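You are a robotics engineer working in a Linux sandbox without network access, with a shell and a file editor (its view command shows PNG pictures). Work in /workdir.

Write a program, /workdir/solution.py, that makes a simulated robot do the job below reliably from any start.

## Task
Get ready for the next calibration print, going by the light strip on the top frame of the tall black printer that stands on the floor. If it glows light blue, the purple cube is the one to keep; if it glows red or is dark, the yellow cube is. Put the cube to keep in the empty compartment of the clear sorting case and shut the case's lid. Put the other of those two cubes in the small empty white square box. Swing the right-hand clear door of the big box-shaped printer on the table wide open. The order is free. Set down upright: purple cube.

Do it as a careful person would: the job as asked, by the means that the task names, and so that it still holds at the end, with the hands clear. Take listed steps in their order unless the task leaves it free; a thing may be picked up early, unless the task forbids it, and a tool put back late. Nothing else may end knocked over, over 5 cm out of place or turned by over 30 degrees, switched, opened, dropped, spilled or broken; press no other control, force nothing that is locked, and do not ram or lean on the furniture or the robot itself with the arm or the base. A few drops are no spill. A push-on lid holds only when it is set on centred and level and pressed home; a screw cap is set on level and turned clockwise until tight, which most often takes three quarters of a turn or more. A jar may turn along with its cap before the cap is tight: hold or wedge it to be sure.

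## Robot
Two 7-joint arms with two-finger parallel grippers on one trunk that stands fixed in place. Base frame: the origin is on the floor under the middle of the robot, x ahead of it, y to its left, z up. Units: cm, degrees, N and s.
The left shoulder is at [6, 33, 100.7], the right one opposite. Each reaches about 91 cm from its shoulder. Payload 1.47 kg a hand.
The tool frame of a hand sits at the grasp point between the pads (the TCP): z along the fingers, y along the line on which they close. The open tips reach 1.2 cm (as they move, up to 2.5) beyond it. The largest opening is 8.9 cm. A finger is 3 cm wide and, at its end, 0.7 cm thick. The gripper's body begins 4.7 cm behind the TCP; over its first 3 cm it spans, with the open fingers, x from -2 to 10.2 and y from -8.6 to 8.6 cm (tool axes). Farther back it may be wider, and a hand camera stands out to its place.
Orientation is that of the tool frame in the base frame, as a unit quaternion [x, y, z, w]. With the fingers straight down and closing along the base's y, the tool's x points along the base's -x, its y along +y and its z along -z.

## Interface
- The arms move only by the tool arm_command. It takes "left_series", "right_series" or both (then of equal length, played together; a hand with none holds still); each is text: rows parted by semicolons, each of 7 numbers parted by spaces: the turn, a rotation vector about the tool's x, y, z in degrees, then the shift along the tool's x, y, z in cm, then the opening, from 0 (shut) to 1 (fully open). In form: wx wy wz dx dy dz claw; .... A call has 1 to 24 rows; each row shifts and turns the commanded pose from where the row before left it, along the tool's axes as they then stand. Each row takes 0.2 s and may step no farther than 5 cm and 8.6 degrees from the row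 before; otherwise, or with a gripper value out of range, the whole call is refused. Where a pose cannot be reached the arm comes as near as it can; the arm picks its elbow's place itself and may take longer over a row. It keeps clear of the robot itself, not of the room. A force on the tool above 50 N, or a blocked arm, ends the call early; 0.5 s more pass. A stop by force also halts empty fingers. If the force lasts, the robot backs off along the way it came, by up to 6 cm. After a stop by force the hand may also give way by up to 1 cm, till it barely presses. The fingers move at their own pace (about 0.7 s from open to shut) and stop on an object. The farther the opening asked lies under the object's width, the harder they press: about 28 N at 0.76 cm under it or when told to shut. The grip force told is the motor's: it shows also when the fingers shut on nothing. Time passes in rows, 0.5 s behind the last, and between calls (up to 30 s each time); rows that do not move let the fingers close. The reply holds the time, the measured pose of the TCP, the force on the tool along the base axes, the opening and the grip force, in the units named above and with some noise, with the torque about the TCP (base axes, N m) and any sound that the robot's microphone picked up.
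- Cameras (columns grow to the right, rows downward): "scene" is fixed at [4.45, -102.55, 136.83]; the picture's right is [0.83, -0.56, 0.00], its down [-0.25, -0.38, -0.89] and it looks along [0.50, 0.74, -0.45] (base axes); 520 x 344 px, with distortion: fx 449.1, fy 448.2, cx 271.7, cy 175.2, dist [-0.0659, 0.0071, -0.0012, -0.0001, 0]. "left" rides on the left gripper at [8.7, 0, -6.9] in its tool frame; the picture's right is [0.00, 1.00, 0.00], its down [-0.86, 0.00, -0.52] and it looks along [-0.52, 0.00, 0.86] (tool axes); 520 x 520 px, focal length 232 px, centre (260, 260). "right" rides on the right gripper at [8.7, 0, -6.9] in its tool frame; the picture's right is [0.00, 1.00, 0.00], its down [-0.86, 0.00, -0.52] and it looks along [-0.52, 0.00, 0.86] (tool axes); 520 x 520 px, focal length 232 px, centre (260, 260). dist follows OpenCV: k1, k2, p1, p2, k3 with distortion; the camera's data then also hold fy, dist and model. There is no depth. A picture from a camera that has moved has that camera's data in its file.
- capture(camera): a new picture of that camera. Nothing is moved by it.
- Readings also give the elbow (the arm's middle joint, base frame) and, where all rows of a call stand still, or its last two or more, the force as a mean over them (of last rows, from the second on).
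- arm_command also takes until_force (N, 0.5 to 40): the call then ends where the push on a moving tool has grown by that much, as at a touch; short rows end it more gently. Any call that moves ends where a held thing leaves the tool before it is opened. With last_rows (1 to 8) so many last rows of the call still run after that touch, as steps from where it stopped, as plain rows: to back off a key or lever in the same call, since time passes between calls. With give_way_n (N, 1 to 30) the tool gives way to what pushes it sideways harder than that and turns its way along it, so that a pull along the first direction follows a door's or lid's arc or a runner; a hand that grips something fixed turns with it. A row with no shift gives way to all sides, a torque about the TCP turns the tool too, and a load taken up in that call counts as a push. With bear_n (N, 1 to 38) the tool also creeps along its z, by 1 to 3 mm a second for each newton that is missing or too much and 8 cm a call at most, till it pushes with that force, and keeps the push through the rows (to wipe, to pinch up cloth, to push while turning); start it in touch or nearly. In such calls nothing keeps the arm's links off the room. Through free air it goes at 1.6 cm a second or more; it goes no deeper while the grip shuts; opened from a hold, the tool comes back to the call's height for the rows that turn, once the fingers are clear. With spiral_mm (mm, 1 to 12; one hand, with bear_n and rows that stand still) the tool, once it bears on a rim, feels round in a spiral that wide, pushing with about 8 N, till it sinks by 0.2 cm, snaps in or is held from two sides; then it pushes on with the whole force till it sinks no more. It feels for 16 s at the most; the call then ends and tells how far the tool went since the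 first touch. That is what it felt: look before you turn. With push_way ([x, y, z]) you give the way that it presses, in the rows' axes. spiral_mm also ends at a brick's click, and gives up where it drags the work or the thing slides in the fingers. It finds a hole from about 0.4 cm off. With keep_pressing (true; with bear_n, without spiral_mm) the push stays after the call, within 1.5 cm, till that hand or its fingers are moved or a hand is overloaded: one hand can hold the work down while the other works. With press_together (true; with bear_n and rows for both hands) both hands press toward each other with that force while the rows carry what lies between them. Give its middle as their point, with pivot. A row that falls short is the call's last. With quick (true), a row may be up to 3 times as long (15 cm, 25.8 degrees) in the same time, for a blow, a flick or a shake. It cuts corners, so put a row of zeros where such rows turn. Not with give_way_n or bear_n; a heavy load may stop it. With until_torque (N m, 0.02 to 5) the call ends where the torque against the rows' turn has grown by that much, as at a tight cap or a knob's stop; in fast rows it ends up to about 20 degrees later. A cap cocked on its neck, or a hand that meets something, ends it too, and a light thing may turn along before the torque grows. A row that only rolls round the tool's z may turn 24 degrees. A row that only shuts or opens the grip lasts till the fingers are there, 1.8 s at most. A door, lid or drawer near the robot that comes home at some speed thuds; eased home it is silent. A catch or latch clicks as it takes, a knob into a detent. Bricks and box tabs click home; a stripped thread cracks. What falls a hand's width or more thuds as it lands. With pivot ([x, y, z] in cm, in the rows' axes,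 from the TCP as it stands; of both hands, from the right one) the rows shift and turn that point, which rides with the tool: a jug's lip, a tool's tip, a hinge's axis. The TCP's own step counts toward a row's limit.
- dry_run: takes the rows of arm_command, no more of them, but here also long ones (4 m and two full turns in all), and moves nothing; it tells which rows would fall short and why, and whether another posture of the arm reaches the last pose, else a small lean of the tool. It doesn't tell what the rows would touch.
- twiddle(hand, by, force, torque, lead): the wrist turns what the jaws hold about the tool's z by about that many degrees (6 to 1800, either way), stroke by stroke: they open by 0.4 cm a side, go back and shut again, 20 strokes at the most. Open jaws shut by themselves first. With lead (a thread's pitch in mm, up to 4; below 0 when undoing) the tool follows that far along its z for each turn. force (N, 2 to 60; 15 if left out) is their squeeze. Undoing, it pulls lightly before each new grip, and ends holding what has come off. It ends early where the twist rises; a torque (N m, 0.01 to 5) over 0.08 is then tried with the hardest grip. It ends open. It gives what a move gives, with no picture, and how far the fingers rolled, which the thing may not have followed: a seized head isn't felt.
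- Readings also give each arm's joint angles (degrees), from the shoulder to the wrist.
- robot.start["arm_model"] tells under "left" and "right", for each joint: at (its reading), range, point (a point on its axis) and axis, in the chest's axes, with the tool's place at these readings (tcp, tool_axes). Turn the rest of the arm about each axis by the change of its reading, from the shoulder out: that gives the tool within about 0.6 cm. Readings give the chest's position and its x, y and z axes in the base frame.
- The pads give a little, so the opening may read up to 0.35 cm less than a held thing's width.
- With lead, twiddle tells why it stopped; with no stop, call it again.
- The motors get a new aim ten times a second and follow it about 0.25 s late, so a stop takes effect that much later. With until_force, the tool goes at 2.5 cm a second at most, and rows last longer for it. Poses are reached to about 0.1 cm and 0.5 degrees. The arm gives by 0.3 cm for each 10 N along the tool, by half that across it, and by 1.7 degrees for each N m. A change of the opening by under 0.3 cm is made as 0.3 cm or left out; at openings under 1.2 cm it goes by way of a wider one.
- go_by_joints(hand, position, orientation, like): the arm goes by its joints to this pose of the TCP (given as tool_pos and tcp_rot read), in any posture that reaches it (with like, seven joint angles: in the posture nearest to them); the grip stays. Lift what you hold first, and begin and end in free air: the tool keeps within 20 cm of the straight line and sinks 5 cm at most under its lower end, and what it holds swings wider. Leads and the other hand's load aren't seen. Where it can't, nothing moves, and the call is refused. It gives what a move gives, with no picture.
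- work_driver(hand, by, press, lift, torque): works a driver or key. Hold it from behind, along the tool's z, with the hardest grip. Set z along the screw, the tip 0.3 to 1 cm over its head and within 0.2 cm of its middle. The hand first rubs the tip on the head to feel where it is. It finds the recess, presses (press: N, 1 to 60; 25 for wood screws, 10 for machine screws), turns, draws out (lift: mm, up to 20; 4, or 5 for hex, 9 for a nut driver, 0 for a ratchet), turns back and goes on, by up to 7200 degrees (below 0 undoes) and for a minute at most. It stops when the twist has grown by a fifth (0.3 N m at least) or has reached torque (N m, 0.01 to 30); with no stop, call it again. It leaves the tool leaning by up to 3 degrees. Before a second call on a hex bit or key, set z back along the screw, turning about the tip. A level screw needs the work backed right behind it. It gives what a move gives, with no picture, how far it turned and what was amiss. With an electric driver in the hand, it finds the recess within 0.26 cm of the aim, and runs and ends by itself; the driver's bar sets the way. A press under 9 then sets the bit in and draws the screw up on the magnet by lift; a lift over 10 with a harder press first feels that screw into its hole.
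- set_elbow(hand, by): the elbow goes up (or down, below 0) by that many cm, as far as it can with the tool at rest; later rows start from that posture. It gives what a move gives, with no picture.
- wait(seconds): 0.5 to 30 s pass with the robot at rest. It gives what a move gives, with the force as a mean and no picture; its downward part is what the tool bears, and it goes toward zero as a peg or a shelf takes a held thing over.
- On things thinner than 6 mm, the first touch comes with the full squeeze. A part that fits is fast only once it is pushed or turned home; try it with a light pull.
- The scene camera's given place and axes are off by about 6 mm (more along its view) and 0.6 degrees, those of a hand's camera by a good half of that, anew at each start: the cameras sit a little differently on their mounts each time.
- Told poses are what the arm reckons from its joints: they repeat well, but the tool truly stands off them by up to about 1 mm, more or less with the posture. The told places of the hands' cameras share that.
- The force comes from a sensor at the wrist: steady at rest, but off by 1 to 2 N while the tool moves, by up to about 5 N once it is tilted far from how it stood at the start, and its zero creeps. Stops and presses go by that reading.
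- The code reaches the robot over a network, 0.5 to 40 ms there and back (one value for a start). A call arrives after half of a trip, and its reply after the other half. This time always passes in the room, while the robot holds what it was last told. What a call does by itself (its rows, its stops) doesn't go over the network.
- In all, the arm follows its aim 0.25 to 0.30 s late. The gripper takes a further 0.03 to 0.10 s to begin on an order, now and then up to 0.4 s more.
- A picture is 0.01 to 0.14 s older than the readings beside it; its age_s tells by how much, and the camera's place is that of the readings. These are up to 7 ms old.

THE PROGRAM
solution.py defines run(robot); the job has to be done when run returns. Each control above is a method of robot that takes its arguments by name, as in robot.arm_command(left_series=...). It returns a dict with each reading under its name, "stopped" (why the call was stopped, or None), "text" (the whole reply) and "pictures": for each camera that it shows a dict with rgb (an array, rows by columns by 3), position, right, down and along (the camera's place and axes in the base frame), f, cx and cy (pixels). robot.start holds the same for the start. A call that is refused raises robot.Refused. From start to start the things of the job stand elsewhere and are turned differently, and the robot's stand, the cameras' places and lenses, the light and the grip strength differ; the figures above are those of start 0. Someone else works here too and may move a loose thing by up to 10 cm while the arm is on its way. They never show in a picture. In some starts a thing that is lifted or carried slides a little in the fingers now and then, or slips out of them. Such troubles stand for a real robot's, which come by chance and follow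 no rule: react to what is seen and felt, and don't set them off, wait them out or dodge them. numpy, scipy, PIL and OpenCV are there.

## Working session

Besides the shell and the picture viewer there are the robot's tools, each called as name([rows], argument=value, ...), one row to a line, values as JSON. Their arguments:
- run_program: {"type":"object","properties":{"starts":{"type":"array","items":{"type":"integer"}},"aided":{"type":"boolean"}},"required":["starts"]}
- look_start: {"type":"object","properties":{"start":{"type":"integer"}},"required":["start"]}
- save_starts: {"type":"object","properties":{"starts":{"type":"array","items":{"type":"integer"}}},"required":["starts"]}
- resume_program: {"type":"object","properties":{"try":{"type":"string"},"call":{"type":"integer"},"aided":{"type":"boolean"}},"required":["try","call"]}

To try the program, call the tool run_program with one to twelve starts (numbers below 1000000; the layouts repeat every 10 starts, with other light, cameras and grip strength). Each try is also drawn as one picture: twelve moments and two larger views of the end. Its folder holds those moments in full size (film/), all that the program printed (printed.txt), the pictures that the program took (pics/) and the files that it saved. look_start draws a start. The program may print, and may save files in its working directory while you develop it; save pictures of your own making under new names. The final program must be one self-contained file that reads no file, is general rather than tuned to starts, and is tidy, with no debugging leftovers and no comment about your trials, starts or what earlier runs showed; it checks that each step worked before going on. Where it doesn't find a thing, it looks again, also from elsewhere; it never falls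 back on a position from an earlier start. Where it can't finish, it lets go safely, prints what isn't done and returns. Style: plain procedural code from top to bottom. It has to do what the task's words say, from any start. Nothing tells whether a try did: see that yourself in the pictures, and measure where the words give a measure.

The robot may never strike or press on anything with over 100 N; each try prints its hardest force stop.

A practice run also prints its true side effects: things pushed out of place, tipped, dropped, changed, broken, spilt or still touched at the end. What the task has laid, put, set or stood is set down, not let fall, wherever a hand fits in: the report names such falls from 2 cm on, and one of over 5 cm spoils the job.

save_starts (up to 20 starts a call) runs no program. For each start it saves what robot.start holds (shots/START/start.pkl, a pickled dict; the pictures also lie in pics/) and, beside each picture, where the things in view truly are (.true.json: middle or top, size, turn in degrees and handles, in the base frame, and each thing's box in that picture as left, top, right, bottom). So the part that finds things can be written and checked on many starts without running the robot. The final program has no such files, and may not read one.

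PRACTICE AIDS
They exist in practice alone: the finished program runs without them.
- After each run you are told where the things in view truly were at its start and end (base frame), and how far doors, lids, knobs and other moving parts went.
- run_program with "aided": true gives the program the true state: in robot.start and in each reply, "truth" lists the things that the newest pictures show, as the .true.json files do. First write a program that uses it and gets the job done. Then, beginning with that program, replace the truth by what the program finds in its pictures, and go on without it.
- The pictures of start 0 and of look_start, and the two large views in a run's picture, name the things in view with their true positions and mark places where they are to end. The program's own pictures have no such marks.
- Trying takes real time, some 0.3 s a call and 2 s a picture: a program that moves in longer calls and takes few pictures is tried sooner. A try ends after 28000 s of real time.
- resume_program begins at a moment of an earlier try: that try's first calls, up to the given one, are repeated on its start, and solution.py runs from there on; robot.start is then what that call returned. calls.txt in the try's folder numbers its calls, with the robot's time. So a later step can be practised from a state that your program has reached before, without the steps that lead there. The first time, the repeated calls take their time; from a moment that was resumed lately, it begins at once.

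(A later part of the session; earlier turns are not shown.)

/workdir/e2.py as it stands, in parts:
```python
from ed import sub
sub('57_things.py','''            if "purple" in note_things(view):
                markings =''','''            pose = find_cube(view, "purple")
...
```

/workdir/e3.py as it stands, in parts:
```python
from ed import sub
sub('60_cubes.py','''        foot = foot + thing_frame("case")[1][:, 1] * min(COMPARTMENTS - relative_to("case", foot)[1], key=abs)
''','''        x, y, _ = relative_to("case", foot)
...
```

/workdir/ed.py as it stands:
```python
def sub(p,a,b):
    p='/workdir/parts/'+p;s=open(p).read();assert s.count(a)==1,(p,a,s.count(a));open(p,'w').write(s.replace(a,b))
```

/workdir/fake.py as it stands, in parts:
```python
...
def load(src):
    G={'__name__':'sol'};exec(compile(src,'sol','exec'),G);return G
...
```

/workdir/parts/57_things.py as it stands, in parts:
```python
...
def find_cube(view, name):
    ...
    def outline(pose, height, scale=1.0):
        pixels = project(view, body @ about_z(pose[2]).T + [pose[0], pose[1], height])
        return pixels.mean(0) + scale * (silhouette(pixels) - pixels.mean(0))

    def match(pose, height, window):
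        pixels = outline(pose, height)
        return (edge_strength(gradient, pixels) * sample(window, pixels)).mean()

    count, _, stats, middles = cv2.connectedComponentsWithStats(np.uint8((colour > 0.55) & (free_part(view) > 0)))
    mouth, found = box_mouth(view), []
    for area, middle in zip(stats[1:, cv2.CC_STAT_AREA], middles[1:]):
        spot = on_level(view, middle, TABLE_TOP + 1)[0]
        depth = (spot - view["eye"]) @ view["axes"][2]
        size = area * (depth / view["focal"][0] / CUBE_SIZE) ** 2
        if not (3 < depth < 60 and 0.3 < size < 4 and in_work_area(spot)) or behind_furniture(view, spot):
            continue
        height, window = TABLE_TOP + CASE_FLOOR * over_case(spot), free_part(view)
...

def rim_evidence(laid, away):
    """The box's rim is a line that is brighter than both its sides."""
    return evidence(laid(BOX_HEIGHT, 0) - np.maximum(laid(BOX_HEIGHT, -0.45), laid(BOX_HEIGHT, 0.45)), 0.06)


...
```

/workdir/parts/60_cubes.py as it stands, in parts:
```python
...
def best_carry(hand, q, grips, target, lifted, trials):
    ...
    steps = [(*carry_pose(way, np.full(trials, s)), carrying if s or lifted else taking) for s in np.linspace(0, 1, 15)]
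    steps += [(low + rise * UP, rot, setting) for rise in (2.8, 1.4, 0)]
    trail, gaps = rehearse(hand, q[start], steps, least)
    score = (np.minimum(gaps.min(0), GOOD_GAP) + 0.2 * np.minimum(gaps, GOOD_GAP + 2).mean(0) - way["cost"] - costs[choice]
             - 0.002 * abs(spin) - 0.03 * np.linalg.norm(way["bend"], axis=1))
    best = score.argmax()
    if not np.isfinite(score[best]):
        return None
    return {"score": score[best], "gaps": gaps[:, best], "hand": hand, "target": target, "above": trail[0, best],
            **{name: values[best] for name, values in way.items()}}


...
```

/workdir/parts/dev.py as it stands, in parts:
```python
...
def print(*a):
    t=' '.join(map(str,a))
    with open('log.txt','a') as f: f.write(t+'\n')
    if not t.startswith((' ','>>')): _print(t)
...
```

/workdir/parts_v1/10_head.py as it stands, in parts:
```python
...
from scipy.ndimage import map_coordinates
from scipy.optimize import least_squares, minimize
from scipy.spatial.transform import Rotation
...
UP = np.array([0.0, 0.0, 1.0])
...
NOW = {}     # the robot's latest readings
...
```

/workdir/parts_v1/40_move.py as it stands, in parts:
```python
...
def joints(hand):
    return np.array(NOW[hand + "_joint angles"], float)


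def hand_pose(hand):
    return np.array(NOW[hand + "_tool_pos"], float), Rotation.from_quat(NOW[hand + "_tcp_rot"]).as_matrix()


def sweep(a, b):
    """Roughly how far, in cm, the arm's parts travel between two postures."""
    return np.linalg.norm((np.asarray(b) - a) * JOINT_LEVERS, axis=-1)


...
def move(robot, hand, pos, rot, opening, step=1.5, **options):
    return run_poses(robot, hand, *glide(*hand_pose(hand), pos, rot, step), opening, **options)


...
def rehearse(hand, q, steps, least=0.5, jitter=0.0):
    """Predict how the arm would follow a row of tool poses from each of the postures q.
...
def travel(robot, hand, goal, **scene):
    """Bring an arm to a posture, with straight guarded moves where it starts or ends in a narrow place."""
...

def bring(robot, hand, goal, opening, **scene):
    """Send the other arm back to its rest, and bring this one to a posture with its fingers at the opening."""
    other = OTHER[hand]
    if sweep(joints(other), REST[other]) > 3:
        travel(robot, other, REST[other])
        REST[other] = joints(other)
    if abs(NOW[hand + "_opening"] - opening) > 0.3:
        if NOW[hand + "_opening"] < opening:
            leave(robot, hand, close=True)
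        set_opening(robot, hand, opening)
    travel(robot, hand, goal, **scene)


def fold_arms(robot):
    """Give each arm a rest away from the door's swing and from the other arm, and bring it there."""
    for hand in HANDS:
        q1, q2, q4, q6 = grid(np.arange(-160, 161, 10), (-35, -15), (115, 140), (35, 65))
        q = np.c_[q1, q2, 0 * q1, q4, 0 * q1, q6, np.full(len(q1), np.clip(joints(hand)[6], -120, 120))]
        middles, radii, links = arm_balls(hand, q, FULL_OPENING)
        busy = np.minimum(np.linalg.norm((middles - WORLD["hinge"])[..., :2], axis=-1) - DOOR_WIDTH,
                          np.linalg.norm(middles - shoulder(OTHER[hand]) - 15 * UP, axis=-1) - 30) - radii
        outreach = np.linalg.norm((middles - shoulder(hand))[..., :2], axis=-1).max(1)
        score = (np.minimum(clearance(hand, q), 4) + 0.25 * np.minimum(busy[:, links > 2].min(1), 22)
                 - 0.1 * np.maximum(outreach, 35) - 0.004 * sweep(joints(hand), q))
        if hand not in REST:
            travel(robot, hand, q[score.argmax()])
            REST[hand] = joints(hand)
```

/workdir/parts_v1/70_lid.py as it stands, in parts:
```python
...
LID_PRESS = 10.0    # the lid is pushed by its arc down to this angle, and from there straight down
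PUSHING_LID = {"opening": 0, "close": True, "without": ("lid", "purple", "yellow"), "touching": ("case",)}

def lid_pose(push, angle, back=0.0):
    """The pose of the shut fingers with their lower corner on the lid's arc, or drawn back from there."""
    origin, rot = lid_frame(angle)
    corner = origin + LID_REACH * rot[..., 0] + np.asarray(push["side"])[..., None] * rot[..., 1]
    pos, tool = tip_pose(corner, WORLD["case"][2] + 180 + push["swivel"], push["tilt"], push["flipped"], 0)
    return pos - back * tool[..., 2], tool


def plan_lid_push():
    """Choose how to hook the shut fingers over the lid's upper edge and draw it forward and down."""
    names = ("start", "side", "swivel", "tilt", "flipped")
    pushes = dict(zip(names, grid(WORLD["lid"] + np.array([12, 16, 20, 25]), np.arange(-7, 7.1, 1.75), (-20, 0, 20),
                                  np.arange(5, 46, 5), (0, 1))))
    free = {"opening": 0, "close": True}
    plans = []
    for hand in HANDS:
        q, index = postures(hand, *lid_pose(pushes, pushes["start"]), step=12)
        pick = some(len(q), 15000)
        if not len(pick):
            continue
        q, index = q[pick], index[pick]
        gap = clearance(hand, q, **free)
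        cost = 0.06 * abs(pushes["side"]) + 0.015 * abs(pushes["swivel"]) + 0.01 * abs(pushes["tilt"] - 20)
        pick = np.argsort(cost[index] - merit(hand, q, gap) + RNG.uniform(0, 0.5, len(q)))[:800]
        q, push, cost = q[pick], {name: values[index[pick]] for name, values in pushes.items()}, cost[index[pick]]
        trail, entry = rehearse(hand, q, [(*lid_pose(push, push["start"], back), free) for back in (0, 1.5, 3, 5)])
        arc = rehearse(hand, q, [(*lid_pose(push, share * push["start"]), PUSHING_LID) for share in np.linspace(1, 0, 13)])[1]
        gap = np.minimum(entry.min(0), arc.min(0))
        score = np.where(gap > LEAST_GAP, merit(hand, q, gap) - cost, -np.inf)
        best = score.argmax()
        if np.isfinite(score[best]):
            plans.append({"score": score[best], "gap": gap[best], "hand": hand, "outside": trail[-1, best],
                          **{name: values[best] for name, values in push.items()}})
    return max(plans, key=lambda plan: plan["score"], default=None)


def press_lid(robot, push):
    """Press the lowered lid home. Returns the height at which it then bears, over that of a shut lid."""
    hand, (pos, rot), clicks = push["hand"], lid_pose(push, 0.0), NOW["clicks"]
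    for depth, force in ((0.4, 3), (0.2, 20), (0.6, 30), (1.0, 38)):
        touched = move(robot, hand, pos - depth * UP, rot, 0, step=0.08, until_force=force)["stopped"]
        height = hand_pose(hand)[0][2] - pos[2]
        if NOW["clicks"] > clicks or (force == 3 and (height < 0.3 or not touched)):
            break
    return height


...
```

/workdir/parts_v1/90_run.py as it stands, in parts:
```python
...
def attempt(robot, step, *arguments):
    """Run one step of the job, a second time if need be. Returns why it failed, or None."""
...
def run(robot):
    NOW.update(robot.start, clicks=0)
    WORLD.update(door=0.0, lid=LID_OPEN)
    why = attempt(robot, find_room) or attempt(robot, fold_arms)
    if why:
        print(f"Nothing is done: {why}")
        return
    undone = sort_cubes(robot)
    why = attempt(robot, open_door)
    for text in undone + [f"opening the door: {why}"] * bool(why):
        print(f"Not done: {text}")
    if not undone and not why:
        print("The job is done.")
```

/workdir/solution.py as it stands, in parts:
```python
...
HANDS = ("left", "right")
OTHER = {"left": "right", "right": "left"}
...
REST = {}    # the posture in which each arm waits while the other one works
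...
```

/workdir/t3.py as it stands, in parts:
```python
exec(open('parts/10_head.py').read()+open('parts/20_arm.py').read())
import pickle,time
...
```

run_program(starts=[114,115,116], aided=true)

```text
start 114: the program ran to its end; ended at 276 s after 141 calls; force stops 0; side effects: none; picture: runs/024_start114/film.png
truly, at the start (base frame, cm): test cube middle [63.3, -27.1, 73.1], turned -122.0 degrees; sorting case compartment top [67.5, -45.8, 72.3], turned -114.0 degrees; sorting case lid middle [75.4, -46.6, 81.0], turned to 100.0 degrees (shut 0.0, open 170.0); test cube middle [68.2, -19.7, 73.0], turned -150.0 degrees; mould box middle [85.9, -23.0, 73.8], turned 87.0 degrees; cube printer right door middle [54.1, 4.0, 103.7], turned to 0.0 degrees (shut 0.0, open 120.0); delta printer plug middle [49.0, -61.6, 115.9], turned -150.0 degrees; hanging socket bar middle [50.5, -64.0, 124.5], turned -150.0 degrees; cube printer left door middle [54.1, 32.7, 103.7], turned to 0.0 degrees (shut 0.0, open 120.0)
truly, at the end (base frame, cm): test cube middle [86.1, -23.1, 73.5], turned 180.0 degrees; sorting case compartment top [67.4, -45.8, 72.3], turned -114.0 degrees; sorting case lid middle [68.2, -43.4, 74.4], turned to 0.1 degrees (shut 0.0, open 170.0); test cube middle [64.4, -44.5, 73.3], turned 156.0 degrees; mould box middle [85.9, -23.0, 73.8], turned 87.0 degrees; cube printer right door middle [38.9, -18.4, 103.7], turned to 115.9 degrees (shut 0.0, open 120.0); cube printer left door middle [54.1, 32.7, 103.7], turned to 0.0 degrees (shut 0.0, open 120.0); delta printer plug middle [49.0, -61.6, 115.9], turned -150.0 degrees; hanging socket bar middle [50.5, -64.0, 124.5], turned -150.0 degrees
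truly, parts that move: sorting case lid turns from 0 (shut) to 170 (open) degrees: 100 at the start, 0 to 100 on the way, 0.1 at the end; cube printer right door turns from 0 (shut) to 120 (open) degrees: 0 at the start, 0 to 116 on the way, 115.9 at the end; cube printer left door turns from 0 (shut) to 120 (open) degrees: 0 at the start, 0 to 0 on the way, 0 at the end; cube printer bed slides from -40 (shut) to 340 (open) mm: 0.1 at the start, 0.1 to 0.1 on the way, 0.1 at the end
The light strip is red, so the yellow cube is the one to keep.
The job is done.

start 115: the program ran to its end; ended at 583 s after 310 calls; force stops 0; side effects: none; picture: runs/024_start115/film.png
truly, at the start (base frame, cm): test cube middle [79.2, -22.2, 73.1], turned -26.0 degrees; sorting case compartment top [72.5, -50.8, 72.3], turned -114.0 degrees; sorting case lid middle [80.4, -51.6, 81.0], turned to 100.0 degrees (shut 0.0, open 170.0); test cube middle [84.6, -23.8, 73.0], turned 124.0 degrees; mould box middle [91.9, -34.5, 73.8], turned -98.0 degrees; cube printer right door middle [59.1, -1.0, 103.7], turned to 0.0 degrees (shut 0.0, open 120.0); cube printer left door middle [59.1, 27.7, 103.7], turned to 0.0 degrees (shut 0.0, open 120.0)
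truly, at the end (base frame, cm): test cube middle [91.9, -34.7, 73.5], turned -105.0 degrees; sorting case compartment top [72.5, -50.8, 72.3], turned -114.0 degrees; sorting case lid middle [73.2, -48.4, 74.4], turned to 0.1 degrees (shut 0.0, open 170.0); mould box middle [91.9, -34.5, 73.8], turned -98.0 degrees; cube printer right door middle [43.8, -23.3, 103.7], turned to 115.5 degrees (shut 0.0, open 120.0); cube printer left door middle [59.1, 27.7, 103.7], turned to 0.0 degrees (shut 0.0, open 120.0); delta printer plug middle [54.0, -66.6, 115.9], turned -150.0 degrees; hanging socket bar middle [55.5, -69.0, 124.5], turned -150.0 degrees
truly, parts that move: sorting case lid turns from 0 (shut) to 170 (open) degrees: 100 at the start, 0.1 to 100 on the way, 0.1 at the end; cube printer right door turns from 0 (shut) to 120 (open) degrees: 0 at the start, 0 to 115.6 on the way, 115.5 at the end; cube printer left door turns from 0 (shut) to 120 (open) degrees: 0 at the start, 0 to 0 on the way, 0 at the end; delta printer left carriage slides from -110 (shut) to 320 (open) mm: -0 at the start, -0 to -0 on the way, -0 at the end; cube printer bed slides from -40 (shut) to 340 (open) mm: 0.1 at the start, 0.1 to 0.1 on the way, 0.1 at the end
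The light strip is red, so the yellow cube is the one to keep.
STOP t=71 stopped in row 4 (right hand): the held thing left the tool; the commanded pose is now the measured one
SEARCH t=113 ['purple']
The job is done.

start 116: the program ran to its end; ended at 257 s after 136 calls; force stops 0; side effects: none; picture: runs/024_start116/film.png
truly, at the start (base frame, cm): test cube middle [61.3, -27.2, 73.1], turned -112.0 degrees; sorting case compartment top [67.5, -45.8, 72.3], turned -114.0 degrees; sorting case lid middle [75.4, -46.6, 81.0], turned to 100.0 degrees (shut 0.0, open 170.0); test cube middle [80.1, -27.2, 73.0], turned -18.0 degrees; mould box middle [84.1, -19.9, 73.8], turned 95.0 degrees; cube printer right door middle [54.1, 4.0, 103.7], turned to 0.0 degrees (shut 0.0, open 120.0); delta printer plug middle [49.0, -61.6, 115.9], turned -150.0 degrees; hanging socket bar middle [50.5, -64.0, 124.5], turned -150.0 degrees; cube printer left door middle [54.1, 32.7, 103.7], turned to 0.0 degrees (shut 0.0, open 120.0)
truly, at the end (base frame, cm): test cube middle [84.1, -20.0, 73.5], turned -135.0 degrees; sorting case compartment top [67.4, -45.7, 72.3], turned -114.0 degrees; sorting case lid middle [68.1, -43.3, 74.4], turned to 0.1 degrees (shut 0.0, open 170.0); mould box middle [84.1, -19.9, 73.8], turned 95.0 degrees; cube printer right door middle [38.9, -18.3, 103.7], turned to 115.8 degrees (shut 0.0, open 120.0); cube printer left door middle [54.1, 32.7, 103.7], turned to 0.0 degrees (shut 0.0, open 120.0); delta printer plug middle [49.0, -61.6, 115.9], turned -150.0 degrees; hanging socket bar middle [50.5, -64.0, 124.5], turned -150.0 degrees
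truly, parts that move: sorting case lid turns from 0 (shut) to 170 (open) degrees: 100 at the start, 0 to 100.1 on the way, 0.1 at the end; cube printer right door turns from 0 (shut) to 120 (open) degrees: 0 at the start, 0 to 115.8 on the way, 115.8 at the end; cube printer left door turns from 0 (shut) to 120 (open) degrees: 0 at the start, 0 to 0 on the way, 0 at the end; cube printer bed slides from -40 (shut) to 340 (open) mm: 0.1 at the start, 0.1 to 0.1 on the way, 0.1 at the end
The light strip is red, so the yellow cube is the one to keep.
The job is done.
```

```bash
cd /workdir; cat runs/024_start115/log.txt | awk '/plan_lid_push/{exit} 1' | grep "STOP\|SEARCH\|side_to_raise \|plan_transfer\|take_cube \|held\|carry_cube " | sed "s/{'score'.*'tilt': /tilt /;s/'flipped.*//;s/>> //;s/ [0-9.]*s$//" | cut -c1-120 | tr '\n' ';' ; echo; grep -h -i "click" runs/02[0-3]*/log.txt | sed 's/.*rows/rows/' | cut -c1-200 | sort | uniq -c | sort -rn | head -8; for d in runs/02[0-3]*; do echo -n "$(grep -c -i "click" $d/log.txt) "; done
```

```text
plan_transfer ['box'] None;plan_transfer ['table'] tilt (25.0), 'end tilt': (25.0), ;take_cube [] True;  t=70.6 arm r [ 74.72 -26.07  79.81] -151 -59 133 75 71 66 78 F [0.0, 0.2, 0.5] o 0.0 g 20.9 rows 8  row 4 (right hand);carry_cube [] True;side_to_raise [] [-0.72  0.69  0.  ];plan_transfer ['table'] None;plan_transfer ['table'] tilt (45.0), 'end tilt': (45.0), ;take_cube [] False;SEARCH t=113 ['purple'];side_to_raise [] [0.7  0.72 0.  ];plan_transfer ['table'] None;plan_transfer ['table'] tilt (20.0), 'end tilt': (20.0), ;take_cube [] True;carry_cube [] True;side_to_raise [] [-1.    0.01  0.  ];plan_transfer ['table'] tilt (40.0), 'end tilt': (-20.0), ;take_cube [] True;carry_cube [] True;side_to_raise [] None;plan_transfer ['box']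 tilt (35.0), 'end tilt': (35.0), ;take_cube [] True;carry_cube [] True;side_to_raise [] None;plan_transfer ['box'] tilt (40.0), 'end tilt': (40.0), ;take_cube [] True;   held [-0.56 -0.11  2.4 ] tilt 0;carry_cube [] True;side_to_raise [] None;plan_transfer ['box'] tilt (45.0), 'end tilt': (45.0), ;take_cube [] True;   held [-1.4  -0.05  2.26] tilt 1;carry_cube [] True;side_to_raise [] None;plan_transfer ['case'] tilt (25.0), 'end tilt': (25.0), ;take_cube [] True;   held [-0.68  0.02  2.79] tilt 1;carry_cube [] True;
      4 rows 12 {'until_force': 30}  ['heard: click']
      4 rows 11 {'until_force': 30}  ['heard: click']
      3 rows 13 {'until_force': 30}  ['heard: click']
      2 rows 16 {'until_force': 38}  ['heard: click']
      2 rows 15 {'until_force': 38}  ['heard: click']
      2 rows 14 {'until_force': 30}  ['heard: click']
      1 rows 17 {'until_force': 38}  ['heard: click']
      1 rows 15 {'until_force': 30}  ['heard: click']
1 1 1 1 1 1 1 1 1 1 0 1 1 0 1 1 1 1 1 1 1 1 
```

```bash
cd /workdir; for d in runs/019* runs/02[0-4]*; do grep -B3 -A0 "heard: click" $d/log.txt | grep "until_force" | sed "s/.*\[ *[0-9.-]* *[0-9.-]* *\([0-9.]*\) *\].* F \[[^,]*,[^,]*, \([^]]*\)\].*rows \([0-9]*\) {'until_force': \([0-9]*\)}\( row [0-9]*\)*.*/z\1 F\2 u\4 (\3\5)/" | tail -4 | tr '\n' '|'; echo " $d"; done | tail -32
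```

```text
z79.22 F0.2 u10 (8)|z77.82 F1.1 u3 (24 row 24)|z77.63 F9.2 u20 (11)|z77.42 F19.7 u30 (13)| runs/019_start32
z79.24 F0.3 u10 (8)|z77.86 F1.1 u3 (24 row 21)|z77.66 F9.5 u20 (11)|z77.44 F21.2 u30 (13)| runs/019_start34
z79.21 F-0.5 u10 (8)|z77.92 F1.0 u3 (24 row 22)|z77.6 F7.9 u20 (11)|z77.54 F20.4 u30 (12)| runs/019_start35
z79.22 F-0.3 u10 (8)|z77.82 F1.1 u3 (24 row 22)|z77.62 F9.2 u20 (10)|z77.41 F21.9 u30 (13)| runs/019_start36
z79.18 F-0.2 u10 (8)|z77.87 F1.3 u3 (24 row 20)|z77.7 F10.6 u20 (11)|z77.45 F22.2 u30 (14)| runs/019_start38
z79.27 F-0.4 u10 (8)|z77.97 F0.9 u3 (24 row 20)|z77.62 F9.7 u20 (12)|z77.54 F21.2 u30 (13)| runs/019_start39
z79.22 F0.2 u10 (8)|z77.88 F1.3 u3 (24 row 21)|z77.55 F11.1 u20 (11)|z77.49 F21.6 u30 (12)| runs/020_start40
z77.88 F1.3 u3 (24 row 22)|z77.72 F10.3 u20 (11)|z77.48 F19.3 u30 (14)|z77.4 F34.0 u38 (16)| runs/020_start41
z79.2 F0.1 u10 (8)|z77.95 F1.8 u3 (24 row 21)|z77.63 F9.1 u20 (12)|z77.58 F20.1 u30 (13)| runs/020_start42
z79.35 F0.4 u10 (8)|z77.89 F1.4 u3 (24 row 22)|z77.67 F14.2 u20 (11)|z77.43 F30.0 u30 (13)| runs/020_start43
z79.24 F0.5 u10 (8)|z77.81 F1.7 u3 (24 row 23)|z77.51 F9.2 u20 (10)|z77.43 F19.8 u30 (11)| runs/020_start44
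z77.82 F1.2 u3 (24 row 22)|z77.69 F9.8 u20 (10)|z77.4 F21.1 u30 (13)|z77.32 F34.5 u38 (15)| runs/020_start45
z79.24 F0.2 u10 (8)|z77.9 F1.3 u3 (24 row 20)|z77.74 F10.8 u20 (11)|z77.45 F23.2 u30 (14)| runs/020_start46
z79.26 F0.3 u10 (8)|z77.85 F1.3 u3 (24 row 22)|z77.69 F11.0 u20 (11)|z77.44 F23.8 u30 (14)| runs/020_start47
z79.29 F0.2 u10 (8)|z77.83 F1.3 u3 (24 row 24)|z77.69 F8.6 u20 (10)|z77.42 F20.1 u30 (13)| runs/020_start48
z77.9 F1.1 u3 (24 row 20)|z77.73 F10.1 u20 (11)|z77.47 F21.3 u30 (14)|z77.41 F35.6 u38 (16)| runs/020_start49
 runs/021_start100
z79.2 F-0.1 u10 (8)|z77.84 F1.8 u3 (24 row 23)|z77.56 F6.7 u20 (10)|z77.48 F17.3 u30 (12)| runs/021_start101
z79.21 F0.0 u10 (8)|z77.82 F1.5 u3 (24 row 22)|z77.51 F9.7 u20 (10)|z77.41 F26.7 u30 (11)| runs/021_start103
 runs/021_start105
z79.18 F0.0 u10 (8)|z77.9 F1.1 u3 (24 row 20)|z77.56 F9.5 u20 (11)|z77.47 F23.1 u30 (12)| runs/022_start100
z79.21 F0.5 u10 (8)|z77.78 F2.1 u3 (24 row 23)|z77.47 F10.3 u20 (10)|z77.39 F26.7 u30 (11)| runs/022_start103
z77.86 F1.0 u3 (24 row 23)|z77.71 F8.4 u20 (10)|z77.45 F18.0 u30 (14)|z77.42 F31.5 u38 (15)| runs/022_start105
z77.97 F1.0 u3 (24 row 19)|z77.79 F11.7 u20 (13)|z77.55 F24.4 u30 (15)|z77.46 F42.3 u38 (17)| runs/022_start106
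z79.22 F-0.3 u10 (8)|z77.91 F1.3 u3 (24 row 20)|z77.6 F9.5 u20 (11)|z77.5 F22.8 u30 (12)| runs/023_start102
z79.28 F0.6 u10 (8)|z77.76 F2.1 u3 (24 row 23)|z77.46 F7.8 u20 (9)|z77.39 F17.9 u30 (11)| runs/023_start107
z77.67 F1.4 u3 (24 row 24)|z77.53 F8.8 u20 (9)|z77.26 F19.0 u30 (12)|z77.2 F34.5 u38 (14)| runs/023_start108
z79.22 F-0.3 u10 (8)|z77.88 F1.5 u3 (24 row 21)|z77.78 F8.9 u20 (11)|z77.5 F21.7 u30 (15)| runs/023_start109
z79.24 F-0.3 u10 (8)|z77.88 F0.8 u3 (24 row 22)|z77.72 F11.0 u20 (11)|z77.31 F21.3 u30 (14)| runs/024_start114
z83.51 F0.0 u10 (8)|z79.21 F0.1 u10 (8)|z77.84 F2.0 u3 (24 row 23)|z77.46 F5.7 u20 (10)| runs/024_start115
z79.23 F0.5 u10 (8)|z77.86 F1.1 u3 (24 row 22)|z77.69 F12.4 u20 (11)|z77.27 F22.4 u30 (14)| runs/024_start116
```

```bash
cd /workdir; cat > e4.py <<'E'
from ed import sub
sub('70_lid.py','''    """Press the lowered lid home. Returns the height at which it then bears, over that of a shut lid."""
    hand, (pos, rot), clicks = push["hand"], lid_pose(push, 0.0), NOW["clicks"]
    for depth, force in ((0.4, 3), (0.2, 20), (0.6, 30), (1.0, 38)):
        touched = move(robot, hand, pos - depth * UP, rot, 0, step=0.08, until_force=force)["stopped"]
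        height = hand_pose(hand)[0][2] - pos[2]
        if NOW["clicks"] > clicks or (force == 3 and (height < 0.3 or not touched)):
            break
    return height
''','''    """Press the lowered lid harder and harder until it clicks. Returns its height then, over that of a shut lid."""
    hand, (pos, rot), clicks = push["hand"], lid_pose(push, 0.0), NOW["clicks"]
    touched = move(robot, hand, pos - 0.4 * UP, rot, 0, step=0.08, until_force=3)["stopped"]
    if touched and hand_pose(hand)[0][2] > pos[2] + 0.3:
        for depth in (0.2, 0.6, 0.8, 1.0, 1.15, 1.3, 1.45):
            if NOW["clicks"] > clicks or NOW[hand + "_contact_force"][2] > LID_FORCE:
                break
            move(robot, hand, pos - depth * UP, rot, 0, step=0.08, until_force=30)
    return hand_pose(hand)[0][2] - pos[2]
''')
sub('70_lid.py','''PUSHING_LID =''','''LID_FORCE = 40.0    # the lid is pressed no deeper once it pushes back with this force
PUSHING_LID =''')
sub('70_lid.py','''"score": score[best], "gap": gap[best], "hand"''','''"score": score[best], "hand"''')
sub('60_cubes.py','''    return {"score": score[best], "gaps": gaps[:, best], "hand"''','''    return {"score": score[best], "hand"''')
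sub('10_head.py','import least_squares, minimize','import minimize')
E
python e4.py; cat parts/[1-9]*.py > final.py; python -m pyflakes final.py 2>&1 | head; cat > lint.py <<'E'
import ast,re,sys,collections
s=open(sys.argv[1]).read();t=ast.parse(s)
loads=collections.Counter(n.id for n in ast.walk(t) if isinstance(n,ast.Name) and isinstance(n.ctx,ast.Load))
for n in t.body:
    names=[n.name] if isinstance(n,(ast.FunctionDef,ast.ClassDef)) else [x.id for x in ast.walk(n) if isinstance(x,ast.Name) and isinstance(x.ctx,ast.Store)] if isinstance(n,ast.Assign) else [a.asname or a.name for a in n.names] if isinstance(n,(ast.Import,ast.ImportFrom)) else []
    for x in names:
        if not loads[x]: print('unused global',x)
    if isinstance(n,ast.FunctionDef):
        L={x.id for x in ast.walk(n) if isinstance(x,ast.Name) and isinstance(x.ctx,ast.Load)}
        S={x.id for x in ast.walk(n) if isinstance(x,ast.Name) and isinstance(x.ctx,ast.Store)}|{a.arg for x in ast.walk(n) if isinstance(x,ast.arguments) for a in x.args}
        for x in S-L-{'_'}: print('unused local',n.name,x)
for i,l in enumerate(s.split('\n'),1):
    if len(l)>125: print('long',i,len(l))
for m in re.finditer(r'\n{4,}',s): print('blank run at line',s[:m.start()].count('\n')+1)
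print(s.count('\n'),'lines', max(map(len,s.split('\n'))))
E
python lint.py final.py; grep -n "^# ----" final.py
```

```text
python3.13: No module named pyflakes
unused local find_cube count
unused local rim_evidence away
unused global run
long 1611 126
1828 lines 126
80:# ---------------------------------------------------------------- the arms' geometry
219:# ---------------------------------------------------------------- what is in the way
390:# ---------------------------------------------------------------- moving
649:# ---------------------------------------------------------------- pictures
793:# ---------------------------------------------------------------- aiming a hand camera
832:# ---------------------------------------------------------------- finding the room
916:# ---------------------------------------------------------------- finding the things on the table
1178:# ---------------------------------------------------------------- which way up the purple cube is
1221:# ---------------------------------------------------------------- the light strip
1256:# ---------------------------------------------------------------- the door's handle
1282:# ---------------------------------------------------------------- planning a cube's move
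1451:# ---------------------------------------------------------------- moving a cube
1577:# ---------------------------------------------------------------- the lid
1663:# ---------------------------------------------------------------- the door
1772:# ---------------------------------------------------------------- the job
```

```bash
cd /workdir; cat > e5.py <<'E'
from ed import sub
sub('40_move.py','''def bring(robot, hand, goal, opening, **scene):
    """Send the other arm back to its rest, and bring this one to a posture with its fingers at the opening."""
    other = OTHER[hand]
    if sweep(joints(other), REST[other]) > 3:
        travel(robot, other, REST[other])
        REST[other] = joints(other)
''','''def send_to_rest(robot, hand):
    if sweep(joints(hand), REST[hand]) > 3:
        travel(robot, hand, REST[hand])
        REST[hand] = joints(hand)


def bring(robot, hand, goal, opening, **scene):
    """Send the other arm back to its rest, and bring this one to a posture with its fingers at the opening."""
    send_to_rest(robot, OTHER[hand])
''')
sub('90_run.py','''    for text in undone +''','''    for hand in HANDS:
        attempt(robot, send_to_rest, hand)
    for text in undone +''')
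sub('57_things.py','    count, _, stats, middles =','    _, _, stats, middles =')
sub('57_things.py','def rim_evidence(laid, away):','def rim_evidence(laid, _away):')
sub('70_lid.py','''        arc = rehearse(hand, q, [(*lid_pose(push, share * push["start"]), PUSHING_LID) for share in np.linspace(1, 0, 13)])[1]
        gap = np.minimum(entry.min(0), arc.min(0))
''','''        arc = [(*lid_pose(push, share * push["start"]), PUSHING_LID) for share in np.linspace(1, 0, 13)]
        gap = np.minimum(entry.min(0), rehearse(hand, q, arc)[1].min(0))
''')
E
python e5.py; sh mk.sh; python -c "
import fake
G=fake.load(open('solution.py').read());print('ok')"
```

```text
ok
```

run_program(starts=[120,121,122,123,124,125,126,127,128,129], aided=true)

```text
start 120: the program ran to its end; ended at 240 s after 125 calls; force stops 0; side effects: none; picture: runs/025_start120/film.png
truly, at the start (base frame, cm): test cube middle [63.4, -29.2, 73.1], turned -94.0 degrees; sorting case compartment top [67.5, -50.8, 72.3], turned -114.0 degrees; sorting case lid middle [75.4, -51.6, 81.0], turned to 100.0 degrees (shut 0.0, open 170.0); test cube middle [67.0, -32.4, 73.0], turned -3.0 degrees; mould box middle [86.3, -32.1, 73.8], turned -116.0 degrees; cube printer right door middle [54.1, -1.0, 103.7], turned to 0.0 degrees (shut 0.0, open 120.0); delta printer plug middle [49.0, -66.6, 115.9], turned -150.0 degrees; hanging socket bar middle [50.5, -69.0, 124.5], turned -150.0 degrees; cube printer left door middle [54.1, 27.7, 103.7], turned to 0.0 degrees (shut 0.0, open 120.0)
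truly, at the end (base frame, cm): test cube middle [64.8, -49.4, 73.3], turned -114.0 degrees; sorting case compartment top [67.6, -50.8, 72.3], turned -114.0 degrees; sorting case lid middle [68.4, -48.4, 74.5], turned to 0.9 degrees (shut 0.0, open 170.0); test cube middle [86.3, -32.0, 73.4], turned -1.0 degrees; mould box middle [86.3, -32.1, 73.8], turned -116.0 degrees; cube printer right door middle [38.8, -23.1, 103.7], turned to 115.1 degrees (shut 0.0, open 120.0); cube printer left door middle [54.1, 27.7, 103.7], turned to 0.0 degrees (shut 0.0, open 120.0); hanging socket bar middle [50.5, -69.0, 124.5], turned -150.0 degrees; delta printer plug middle [49.0, -66.6, 115.9], turned -150.0 degrees
truly, parts that move: sorting case lid turns from 0 (shut) to 170 (open) degrees: 100 at the start, 0.5 to 100 on the way, 0.9 at the end; cube printer right door turns from 0 (shut) to 120 (open) degrees: 0 at the start, 0 to 115.1 on the way, 115.1 at the end; cube printer left door turns from 0 (shut) to 120 (open) degrees: 0 at the start, 0 to 0 on the way, 0 at the end; cube printer bed slides from -40 (shut) to 340 (open) mm: 0.1 at the start, 0.1 to 0.1 on the way, 0.1 at the end
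The light strip is light blue, so the purple cube is the one to keep.
The job is done.

start 121: the program ran to its end; ended at 272 s after 139 calls; force stops 0; side effects: none; picture: runs/025_start121/film.png
truly, at the start (base frame, cm): test cube middle [76.2, -31.6, 73.1], turned -34.0 degrees; sorting case compartment top [72.5, -50.8, 72.3], turned -114.0 degrees; sorting case lid middle [80.4, -51.6, 81.0], turned to 100.0 degrees (shut 0.0, open 170.0); test cube middle [67.7, -25.4, 73.0], turned 6.0 degrees; mould box middle [87.8, -25.6, 73.8], turned 157.0 degrees; cube printer right door middle [59.1, -1.0, 103.7], turned to 0.0 degrees (shut 0.0, open 120.0); cube printer left door middle [59.1, 27.7, 103.7], turned to 0.0 degrees (shut 0.0, open 120.0)
truly, at the end (base frame, cm): sorting case compartment top [72.5, -50.8, 72.3], turned -114.0 degrees; sorting case lid middle [73.3, -48.4, 74.5], turned to 0.9 degrees (shut 0.0, open 170.0); test cube middle [88.5, -24.9, 73.4], turned -46.0 degrees; mould box middle [87.8, -25.6, 73.8], turned 157.0 degrees; cube printer right door middle [44.0, -23.7, 103.7], turned to 117.2 degrees (shut 0.0, open 120.0); cube printer left door middle [59.1, 27.7, 103.7], turned to 0.0 degrees (shut 0.0, open 120.0); delta printer plug middle [54.0, -66.6, 115.9], turned -150.0 degrees; hanging socket bar middle [55.5, -69.0, 124.5], turned -150.0 degrees
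truly, parts that move: sorting case lid turns from 0 (shut) to 170 (open) degrees: 100 at the start, 0.7 to 100 on the way, 0.9 at the end; cube printer right door turns from 0 (shut) to 120 (open) degrees: 0 at the start, 0 to 117.2 on the way, 117.2 at the end; cube printer left door turns from 0 (shut) to 120 (open) degrees: 0 at the start, 0 to 0 on the way, 0 at the end; cube printer bed slides from -40 (shut) to 340 (open) mm: 0.1 at the start, 0.1 to 0.1 on the way, 0.1 at the end
The light strip is light blue, so the purple cube is the one to keep.
SEARCH t=146 ['case']
The job is done.

start 122: the program ran to its end; ended at 305 s after 163 calls; force stops 0; side effects: none; picture: runs/025_start122/film.png
truly, at the start (base frame, cm): test cube middle [58.6, 52.7, 73.1], turned 7.0 degrees; sorting case compartment top [73.0, 43.7, 72.3], turned -69.0 degrees; sorting case lid middle [79.2, 48.7, 81.0], turned to 100.0 degrees (shut 0.0, open 170.0); test cube middle [53.6, 62.7, 73.0], turned -168.0 degrees; mould box middle [69.1, 72.3, 73.8], turned 166.0 degrees; cube printer right door middle [28.3, 69.4, 103.7], turned to 0.0 degrees (shut 0.0, open 120.0); delta printer plug middle [71.1, 19.5, 115.9], turned -105.0 degrees
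truly, at the end (base frame, cm): test cube middle [70.0, 42.3, 73.3], turned -69.0 degrees; sorting case compartment top [73.0, 43.6, 72.3], turned -69.0 degrees; sorting case lid middle [71.9, 45.9, 74.5], turned to 0.9 degrees (shut 0.0, open 170.0); test cube middle [69.1, 72.1, 73.4], turned 165.0 degrees; mould box middle [69.1, 72.3, 73.8], turned 166.0 degrees; cube printer right door middle [33.3, 42.9, 103.7], turned to 115.7 degrees (shut 0.0, open 120.0); cube printer left door middle [8.0, 89.7, 103.7], turned to 0.0 degrees (shut 0.0, open 120.0); printer manual middle [74.3, -41.7, 95.3], turned -33.0 degrees
truly, parts that move: sorting case lid turns from 0 (shut) to 170 (open) degrees: 100 at the start, 0.6 to 100.1 on the way, 0.9 at the end; cube printer right door turns from 0 (shut) to 120 (open) degrees: 0 at the start, 0 to 115.7 on the way, 115.7 at the end; cube printer left door turns from 0 (shut) to 120 (open) degrees: 0 at the start, 0 to 0 on the way, 0 at the end; cube printer bed slides from -40 (shut) to 340 (open) mm: 0.1 at the start, 0.1 to 0.1 on the way, 0.1 at the end
The light strip is light blue, so the purple cube is the one to keep.
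The job is done.

start 123: the program ran to its end; ended at 257 s after 134 calls; force stops 0; side effects: none; picture: runs/025_start123/film.png
truly, at the start (base frame, cm): test cube middle [68.0, -37.9, 73.1], turned 52.0 degrees; sorting case compartment top [57.5, -55.8, 72.3], turned -114.0 degrees; sorting case lid middle [65.4, -56.6, 81.0], turned to 100.0 degrees (shut 0.0, open 170.0); test cube middle [68.9, -31.7, 73.0], turned -29.0 degrees; mould box middle [77.2, -37.2, 73.8], turned 20.0 degrees; cube printer right door middle [44.1, -5.9, 103.7], turned to 0.0 degrees (shut 0.0, open 120.0); cube printer left door middle [44.1, 22.7, 103.7], turned to 0.0 degrees (shut 0.0, open 120.0); delta printer plug middle [39.0, -71.6, 115.9], turned -150.0 degrees; hanging socket bar middle [40.5, -74.0, 124.5], turned -150.0 degrees
truly, at the end (base frame, cm): test cube middle [54.5, -54.4, 73.3], turned 66.0 degrees; sorting case compartment top [57.5, -55.8, 72.3], turned -114.0 degrees; sorting case lid middle [58.2, -53.4, 74.5], turned to 0.9 degrees (shut 0.0, open 170.0); test cube middle [77.3, -37.1, 73.4], turned -15.0 degrees; mould box middle [77.2, -37.2, 73.8], turned 20.0 degrees; cube printer right door middle [28.9, -28.4, 103.7], turned to 116.1 degrees (shut 0.0, open 120.0); cube printer left door middle [44.1, 22.7, 103.7], turned to 0.0 degrees (shut 0.0, open 120.0); delta printer plug middle [39.0, -71.6, 115.9], turned -150.0 degrees; hanging socket bar middle [40.5, -74.0, 124.5], turned -150.0 degrees
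truly, parts that move: sorting case lid turns from 0 (shut) to 170 (open) degrees: 100 at the start, 0.6 to 100 on the way, 0.9 at the end; cube printer right door turns from 0 (shut) to 120 (open) degrees: 0 at the start, 0 to 116.1 on the way, 116.1 at the end; cube printer left door turns from 0 (shut) to 120 (open) degrees: 0 at the start, 0 to 0 on the way, 0 at the end; cube printer bed slides from -40 (shut) to 340 (open) mm: 0.1 at the start, 0.1 to 0.1 on the way, 0.1 at the end; cube printer print head slides from 0 (shut) to 360 (open) mm: -0 at the start, -0 to -0 on the way, -0 at the end
The light strip is light blue, so the purple cube is the one to keep.
TROUBLE t=257 there is no room where the right arm was to go
TROUBLE t=257 there is no room where the right arm was to go
The job is done.

start 124: the program ran to its end; ended at 261 s after 135 calls; force stops 0; side effects: none; picture: runs/025_start124/film.png
truly, at the start (base frame, cm): test cube middle [63.3, -27.1, 73.1], turned -122.0 degrees; sorting case compartment top [67.5, -45.8, 72.3], turned -114.0 degrees; sorting case lid middle [75.4, -46.6, 81.0], turned to 100.0 degrees (shut 0.0, open 170.0); test cube middle [68.2, -19.7, 73.0], turned -150.0 degrees; mould box middle [85.9, -23.0, 73.8], turned 87.0 degrees; cube printer right door middle [54.1, 4.0, 103.7], turned to 0.0 degrees (shut 0.0, open 120.0); delta printer plug middle [49.0, -61.6, 115.9], turned -150.0 degrees; hanging socket bar middle [50.5, -64.0, 124.5], turned -150.0 degrees
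truly, at the end (base frame, cm): test cube middle [64.5, -44.6, 73.3], turned -115.0 degrees; sorting case compartment top [67.5, -45.8, 72.3], turned -114.0 degrees; sorting case lid middle [68.3, -43.4, 74.5], turned to 0.9 degrees (shut 0.0, open 170.0); test cube middle [86.0, -23.0, 73.4], turned 105.0 degrees; mould box middle [85.9, -23.0, 73.8], turned 87.0 degrees; cube printer right door middle [38.9, -18.4, 103.7], turned to 116.2 degrees (shut 0.0, open 120.0); hanging socket bar middle [50.5, -64.0, 124.5], turned -150.0 degrees; delta printer plug middle [49.0, -61.6, 115.9], turned -150.0 degrees; cube printer left door middle [54.1, 32.7, 103.7], turned to 0.0 degrees (shut 0.0, open 120.0)
truly, parts that move: sorting case lid turns from 0 (shut) to 170 (open) degrees: 100 at the start, 0.6 to 100 on the way, 0.9 at the end; cube printer right door turns from 0 (shut) to 120 (open) degrees: 0 at the start, 0 to 116.2 on the way, 116.2 at the end; cube printer left door turns from 0 (shut) to 120 (open) degrees: 0 at the start, 0 to 0 on the way, 0 at the end; cube printer bed slides from -40 (shut) to 340 (open) mm: 0.1 at the start, 0.1 to 0.1 on the way, 0.1 at the end
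The light strip is light blue, so the purple cube is the one to keep.
The job is done.

start 125: the program ran to its end; ended at 257 s after 137 calls; force stops 0; side effects: none; picture: runs/025_start125/film.png
truly, at the start (base frame, cm): test cube middle [79.2, -22.2, 73.1], turned -26.0 degrees; sorting case compartment top [72.5, -50.8, 72.3], turned -114.0 degrees; sorting case lid middle [80.4, -51.6, 81.0], turned to 100.0 degrees (shut 0.0, open 170.0); test cube middle [84.6, -23.8, 73.0], turned 124.0 degrees; mould box middle [91.9, -34.5, 73.8], turned -98.0 degrees; cube printer right door middle [59.1, -1.0, 103.7], turned to 0.0 degrees (shut 0.0, open 120.0); cube printer left door middle [59.1, 27.7, 103.7], turned to 0.0 degrees (shut 0.0, open 120.0)
truly, at the end (base frame, cm): test cube middle [70.0, -48.8, 73.3], turned -24.0 degrees; sorting case compartment top [72.5, -50.8, 72.3], turned -114.0 degrees; sorting case lid middle [73.3, -48.4, 74.5], turned to 0.9 degrees (shut 0.0, open 170.0); test cube middle [92.0, -34.5, 73.4], turned 91.0 degrees; mould box middle [91.9, -34.5, 73.8], turned -98.0 degrees; cube printer right door middle [43.7, -23.0, 103.7], turned to 114.6 degrees (shut 0.0, open 120.0); delta printer plug middle [54.0, -66.6, 115.9], turned -150.0 degrees; hanging socket bar middle [55.5, -69.0, 124.5], turned -150.0 degrees
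truly, parts that move: sorting case lid turns from 0 (shut) to 170 (open) degrees: 100 at the start, 0.7 to 100 on the way, 0.9 at the end; cube printer right door turns from 0 (shut) to 120 (open) degrees: 0 at the start, 0 to 114.6 on the way, 114.6 at the end; cube printer left door turns from 0 (shut) to 120 (open) degrees: 0 at the start, 0 to 0 on the way, 0 at the end; cube printer bed slides from -40 (shut) to 340 (open) mm: 0.1 at the start, 0.1 to 0.1 on the way, 0.1 at the end
The light strip is light blue, so the purple cube is the one to keep.
ERROR t=124 box 1.3
ERROR t=136 box 1.3
The job is done.

start 126: the program ran to its end; ended at 301 s after 161 calls; force stops 0; side effects: none; picture: runs/025_start126/film.png
truly, at the start (base frame, cm): test cube middle [61.3, -27.2, 73.1], turned -112.0 degrees; sorting case compartment top [67.5, -45.8, 72.3], turned -114.0 degrees; sorting case lid middle [75.4, -46.6, 81.0], turned to 100.0 degrees (shut 0.0, open 170.0); test cube middle [80.1, -27.2, 73.0], turned -18.0 degrees; mould box middle [84.1, -19.9, 73.8], turned 95.0 degrees; cube printer right door middle [54.1, 4.0, 103.7], turned to 0.0 degrees (shut 0.0, open 120.0); cube printer left door middle [54.1, 32.7, 103.7], turned to 0.0 degrees (shut 0.0, open 120.0); delta printer plug middle [49.0, -61.6, 115.9], turned -150.0 degrees; hanging socket bar middle [50.5, -64.0, 124.5], turned -150.0 degrees
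truly, at the end (base frame, cm): test cube middle [64.4, -44.5, 73.3], turned -114.0 degrees; sorting case compartment top [67.4, -45.8, 72.3], turned -114.0 degrees; sorting case lid middle [68.2, -43.4, 74.5], turned to 0.9 degrees (shut 0.0, open 170.0); test cube middle [89.1, -25.3, 73.4], turned 101.0 degrees; mould box middle [89.2, -25.3, 73.8], turned 95.0 degrees; cube printer right door middle [38.9, -18.4, 103.7], turned to 116.0 degrees (shut 0.0, open 120.0); hanging socket bar middle [50.5, -64.0, 124.5], turned -150.0 degrees; cube printer left door middle [54.1, 32.7, 103.7], turned to 0.0 degrees (shut 0.0, open 120.0); delta printer plug middle [49.0, -61.6, 115.9], turned -150.0 degrees
truly, parts that move: sorting case lid turns from 0 (shut) to 170 (open) degrees: 100 at the start, 0.6 to 100 on the way, 0.9 at the end; cube printer right door turns from 0 (shut) to 120 (open) degrees: 0 at the start, 0 to 116 on the way, 116 at the end; cube printer left door turns from 0 (shut) to 120 (open) degrees: 0 at the start, 0 to 0 on the way, 0 at the end; cube printer bed slides from -40 (shut) to 340 (open) mm: 0.1 at the start, 0.1 to 0.1 on the way, 0.1 at the end
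The light strip is light blue, so the purple cube is the one to keep.
MOVED t=61 box [ 84.14 -20.03   6.  ] [ 88.82 -25.36   8.  ]
STOP t=86 stopped in row 8 (right hand): the held thing left the tool; the commanded pose is now the measured one
The job is done.

start 127: the program ran to its end; ended at 281 s after 150 calls; force stops 0; side effects: none; picture: runs/025_start127/film.png
truly, at the start (base frame, cm): test cube middle [71.5, -27.0, 73.1], turned -154.0 degrees; sorting case compartment top [67.5, -45.8, 72.3], turned -114.0 degrees; sorting case lid middle [75.4, -46.6, 81.0], turned to 100.0 degrees (shut 0.0, open 170.0); test cube middle [66.4, -25.5, 73.0], turned -76.0 degrees; mould box middle [86.9, -25.8, 73.8], turned 26.0 degrees; cube printer right door middle [54.1, 4.0, 103.7], turned to 0.0 degrees (shut 0.0, open 120.0); cube printer left door middle [54.1, 32.7, 103.7], turned to 0.0 degrees (shut 0.0, open 120.0); build plate middle [84.5, 17.9, 128.2], turned -90.0 degrees; cube printer bed middle [85.1, 17.9, 126.8], slid to 0.01 (shut -4.0, open 34.0); delta printer plug middle [49.0, -61.6, 115.9], turned -150.0 degrees; hanging socket bar middle [50.5, -64.0, 124.5], turned -150.0 degrees
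truly, at the end (base frame, cm): test cube middle [64.9, -44.2, 73.3], turned 156.0 degrees; sorting case compartment top [67.6, -45.8, 72.3], turned -114.0 degrees; sorting case lid middle [68.3, -43.4, 74.5], turned to 0.9 degrees (shut 0.0, open 170.0); test cube middle [86.8, -25.9, 73.4], turned -75.0 degrees; mould box middle [86.9, -25.8, 73.8], turned 26.0 degrees; cube printer right door middle [38.9, -18.4, 103.7], turned to 116.1 degrees (shut 0.0, open 120.0); hanging socket bar middle [50.5, -64.0, 124.5], turned -150.0 degrees; cube printer left door middle [54.1, 32.7, 103.7], turned to 0.0 degrees (shut 0.0, open 120.0); delta printer plug middle [49.0, -61.6, 115.9], turned -150.0 degrees
truly, parts that move: sorting case lid turns from 0 (shut) to 170 (open) degrees: 100 at the start, 0.6 to 100 on the way, 0.9 at the end; cube printer right door turns from 0 (shut) to 120 (open) degrees: 0 at the start, 0 to 116.1 on the way, 116.1 at the end; cube printer left door turns from 0 (shut) to 120 (open) degrees: 0 at the start, 0 to 0 on the way, 0 at the end; cube printer bed slides from -40 (shut) to 340 (open) mm: 0.1 at the start, 0.1 to 0.1 on the way, 0.1 at the end; cube printer print head slides from 0 (shut) to 360 (open) mm: -0 at the start, -0 to -0 on the way, -0 at the end
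The light strip is light blue, so the purple cube is the one to keep.
ERROR t=60 yellow 2.7
The job is done.

start 128: the program ran to its end; ended at 254 s after 131 calls; force stops 0; side effects: none; picture: runs/025_start128/film.png
truly, at the start (base frame, cm): test cube middle [69.2, -26.9, 73.1], turned 76.0 degrees; sorting case compartment top [67.5, -45.8, 72.3], turned -114.0 degrees; sorting case lid middle [75.4, -46.6, 81.0], turned to 100.0 degrees (shut 0.0, open 170.0); test cube middle [64.4, -26.2, 73.0], turned 58.0 degrees; mould box middle [87.7, -22.7, 73.8], turned 115.0 degrees; cube printer right door middle [54.1, 4.0, 103.7], turned to 0.0 degrees (shut 0.0, open 120.0); cube printer left door middle [54.1, 32.7, 103.7], turned to 0.0 degrees (shut 0.0, open 120.0); delta printer plug middle [49.0, -61.6, 115.9], turned -150.0 degrees; hanging socket bar middle [50.5, -64.0, 124.5], turned -150.0 degrees
truly, at the end (base frame, cm): test cube middle [64.6, -44.6, 73.3], turned 67.0 degrees; sorting case compartment top [67.5, -45.8, 72.3], turned -114.0 degrees; sorting case lid middle [68.3, -43.4, 74.5], turned to 0.9 degrees (shut 0.0, open 170.0); test cube middle [87.8, -22.7, 73.4], turned 15.0 degrees; mould box middle [87.7, -22.7, 73.8], turned 115.0 degrees; cube printer right door middle [38.8, -18.1, 103.7], turned to 114.9 degrees (shut 0.0, open 120.0); hanging socket bar middle [50.5, -64.0, 124.5], turned -150.0 degrees; cube printer left door middle [54.1, 32.7, 103.7], turned to 0.0 degrees (shut 0.0, open 120.0); delta printer plug middle [49.0, -61.6, 115.9], turned -150.0 degrees
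truly, parts that move: sorting case lid turns from 0 (shut) to 170 (open) degrees: 100 at the start, 0.6 to 100 on the way, 0.9 at the end; cube printer right door turns from 0 (shut) to 120 (open) degrees: 0 at the start, 0 to 114.9 on the way, 114.9 at the end; cube printer left door turns from 0 (shut) to 120 (open) degrees: 0 at the start, 0 to 0 on the way, 0 at the end; cube printer bed slides from -40 (shut) to 340 (open) mm: 0.1 at the start, 0.1 to 0.1 on the way, 0.1 at the end; cube printer print head slides from 0 (shut) to 360 (open) mm: -0 at the start, -0 to -0 on the way, -0 at the end
The light strip is light blue, so the purple cube is the one to keep.
The job is done.

start 129: the program ran to its end; ended at 245 s after 129 calls; force stops 0; side effects: none; picture: runs/025_start129/film.png
truly, at the start (base frame, cm): test cube middle [61.2, -32.1, 73.1], turned 33.0 degrees; sorting case compartment top [67.5, -50.8, 72.3], turned -114.0 degrees; sorting case lid middle [75.4, -51.6, 81.0], turned to 100.0 degrees (shut 0.0, open 170.0); test cube middle [68.9, -24.2, 73.0], turned -33.0 degrees; mould box middle [83.8, -30.1, 73.8], turned 177.0 degrees; cube printer right door middle [54.1, -1.0, 103.7], turned to 0.0 degrees (shut 0.0, open 120.0); delta printer plug middle [49.0, -66.6, 115.9], turned -150.0 degrees; hanging socket bar middle [50.5, -69.0, 124.5], turned -150.0 degrees; cube printer left door middle [54.1, 27.7, 103.7], turned to 0.0 degrees (shut 0.0, open 120.0)
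truly, at the end (base frame, cm): test cube middle [64.2, -49.5, 73.4], turned 66.0 degrees; sorting case compartment top [67.3, -50.7, 72.3], turned -114.0 degrees; sorting case lid middle [68.1, -48.3, 74.5], turned to 0.9 degrees (shut 0.0, open 170.0); test cube middle [83.7, -30.1, 73.4], turned -60.0 degrees; mould box middle [83.8, -30.1, 73.8], turned 177.0 degrees; cube printer right door middle [39.0, -23.6, 103.7], turned to 116.8 degrees (shut 0.0, open 120.0); cube printer left door middle [54.1, 27.7, 103.7], turned to 0.0 degrees (shut 0.0, open 120.0); delta printer plug middle [49.0, -66.6, 115.9], turned -150.0 degrees; hanging socket bar middle [50.5, -69.0, 124.5], turned -150.0 degrees
truly, parts that move: sorting case lid turns from 0 (shut) to 170 (open) degrees: 100 at the start, 0.6 to 100 on the way, 0.9 at the end; cube printer right door turns from 0 (shut) to 120 (open) degrees: 0 at the start, 0 to 116.8 on the way, 116.8 at the end; cube printer left door turns from 0 (shut) to 120 (open) degrees: 0 at the start, 0 to 0 on the way, 0 at the end; cube printer bed slides from -40 (shut) to 340 (open) mm: 0.1 at the start, 0.1 to 0.1 on the way, 0.1 at the end
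The light strip is light blue, so the purple cube is the one to keep.
The job is done.
```

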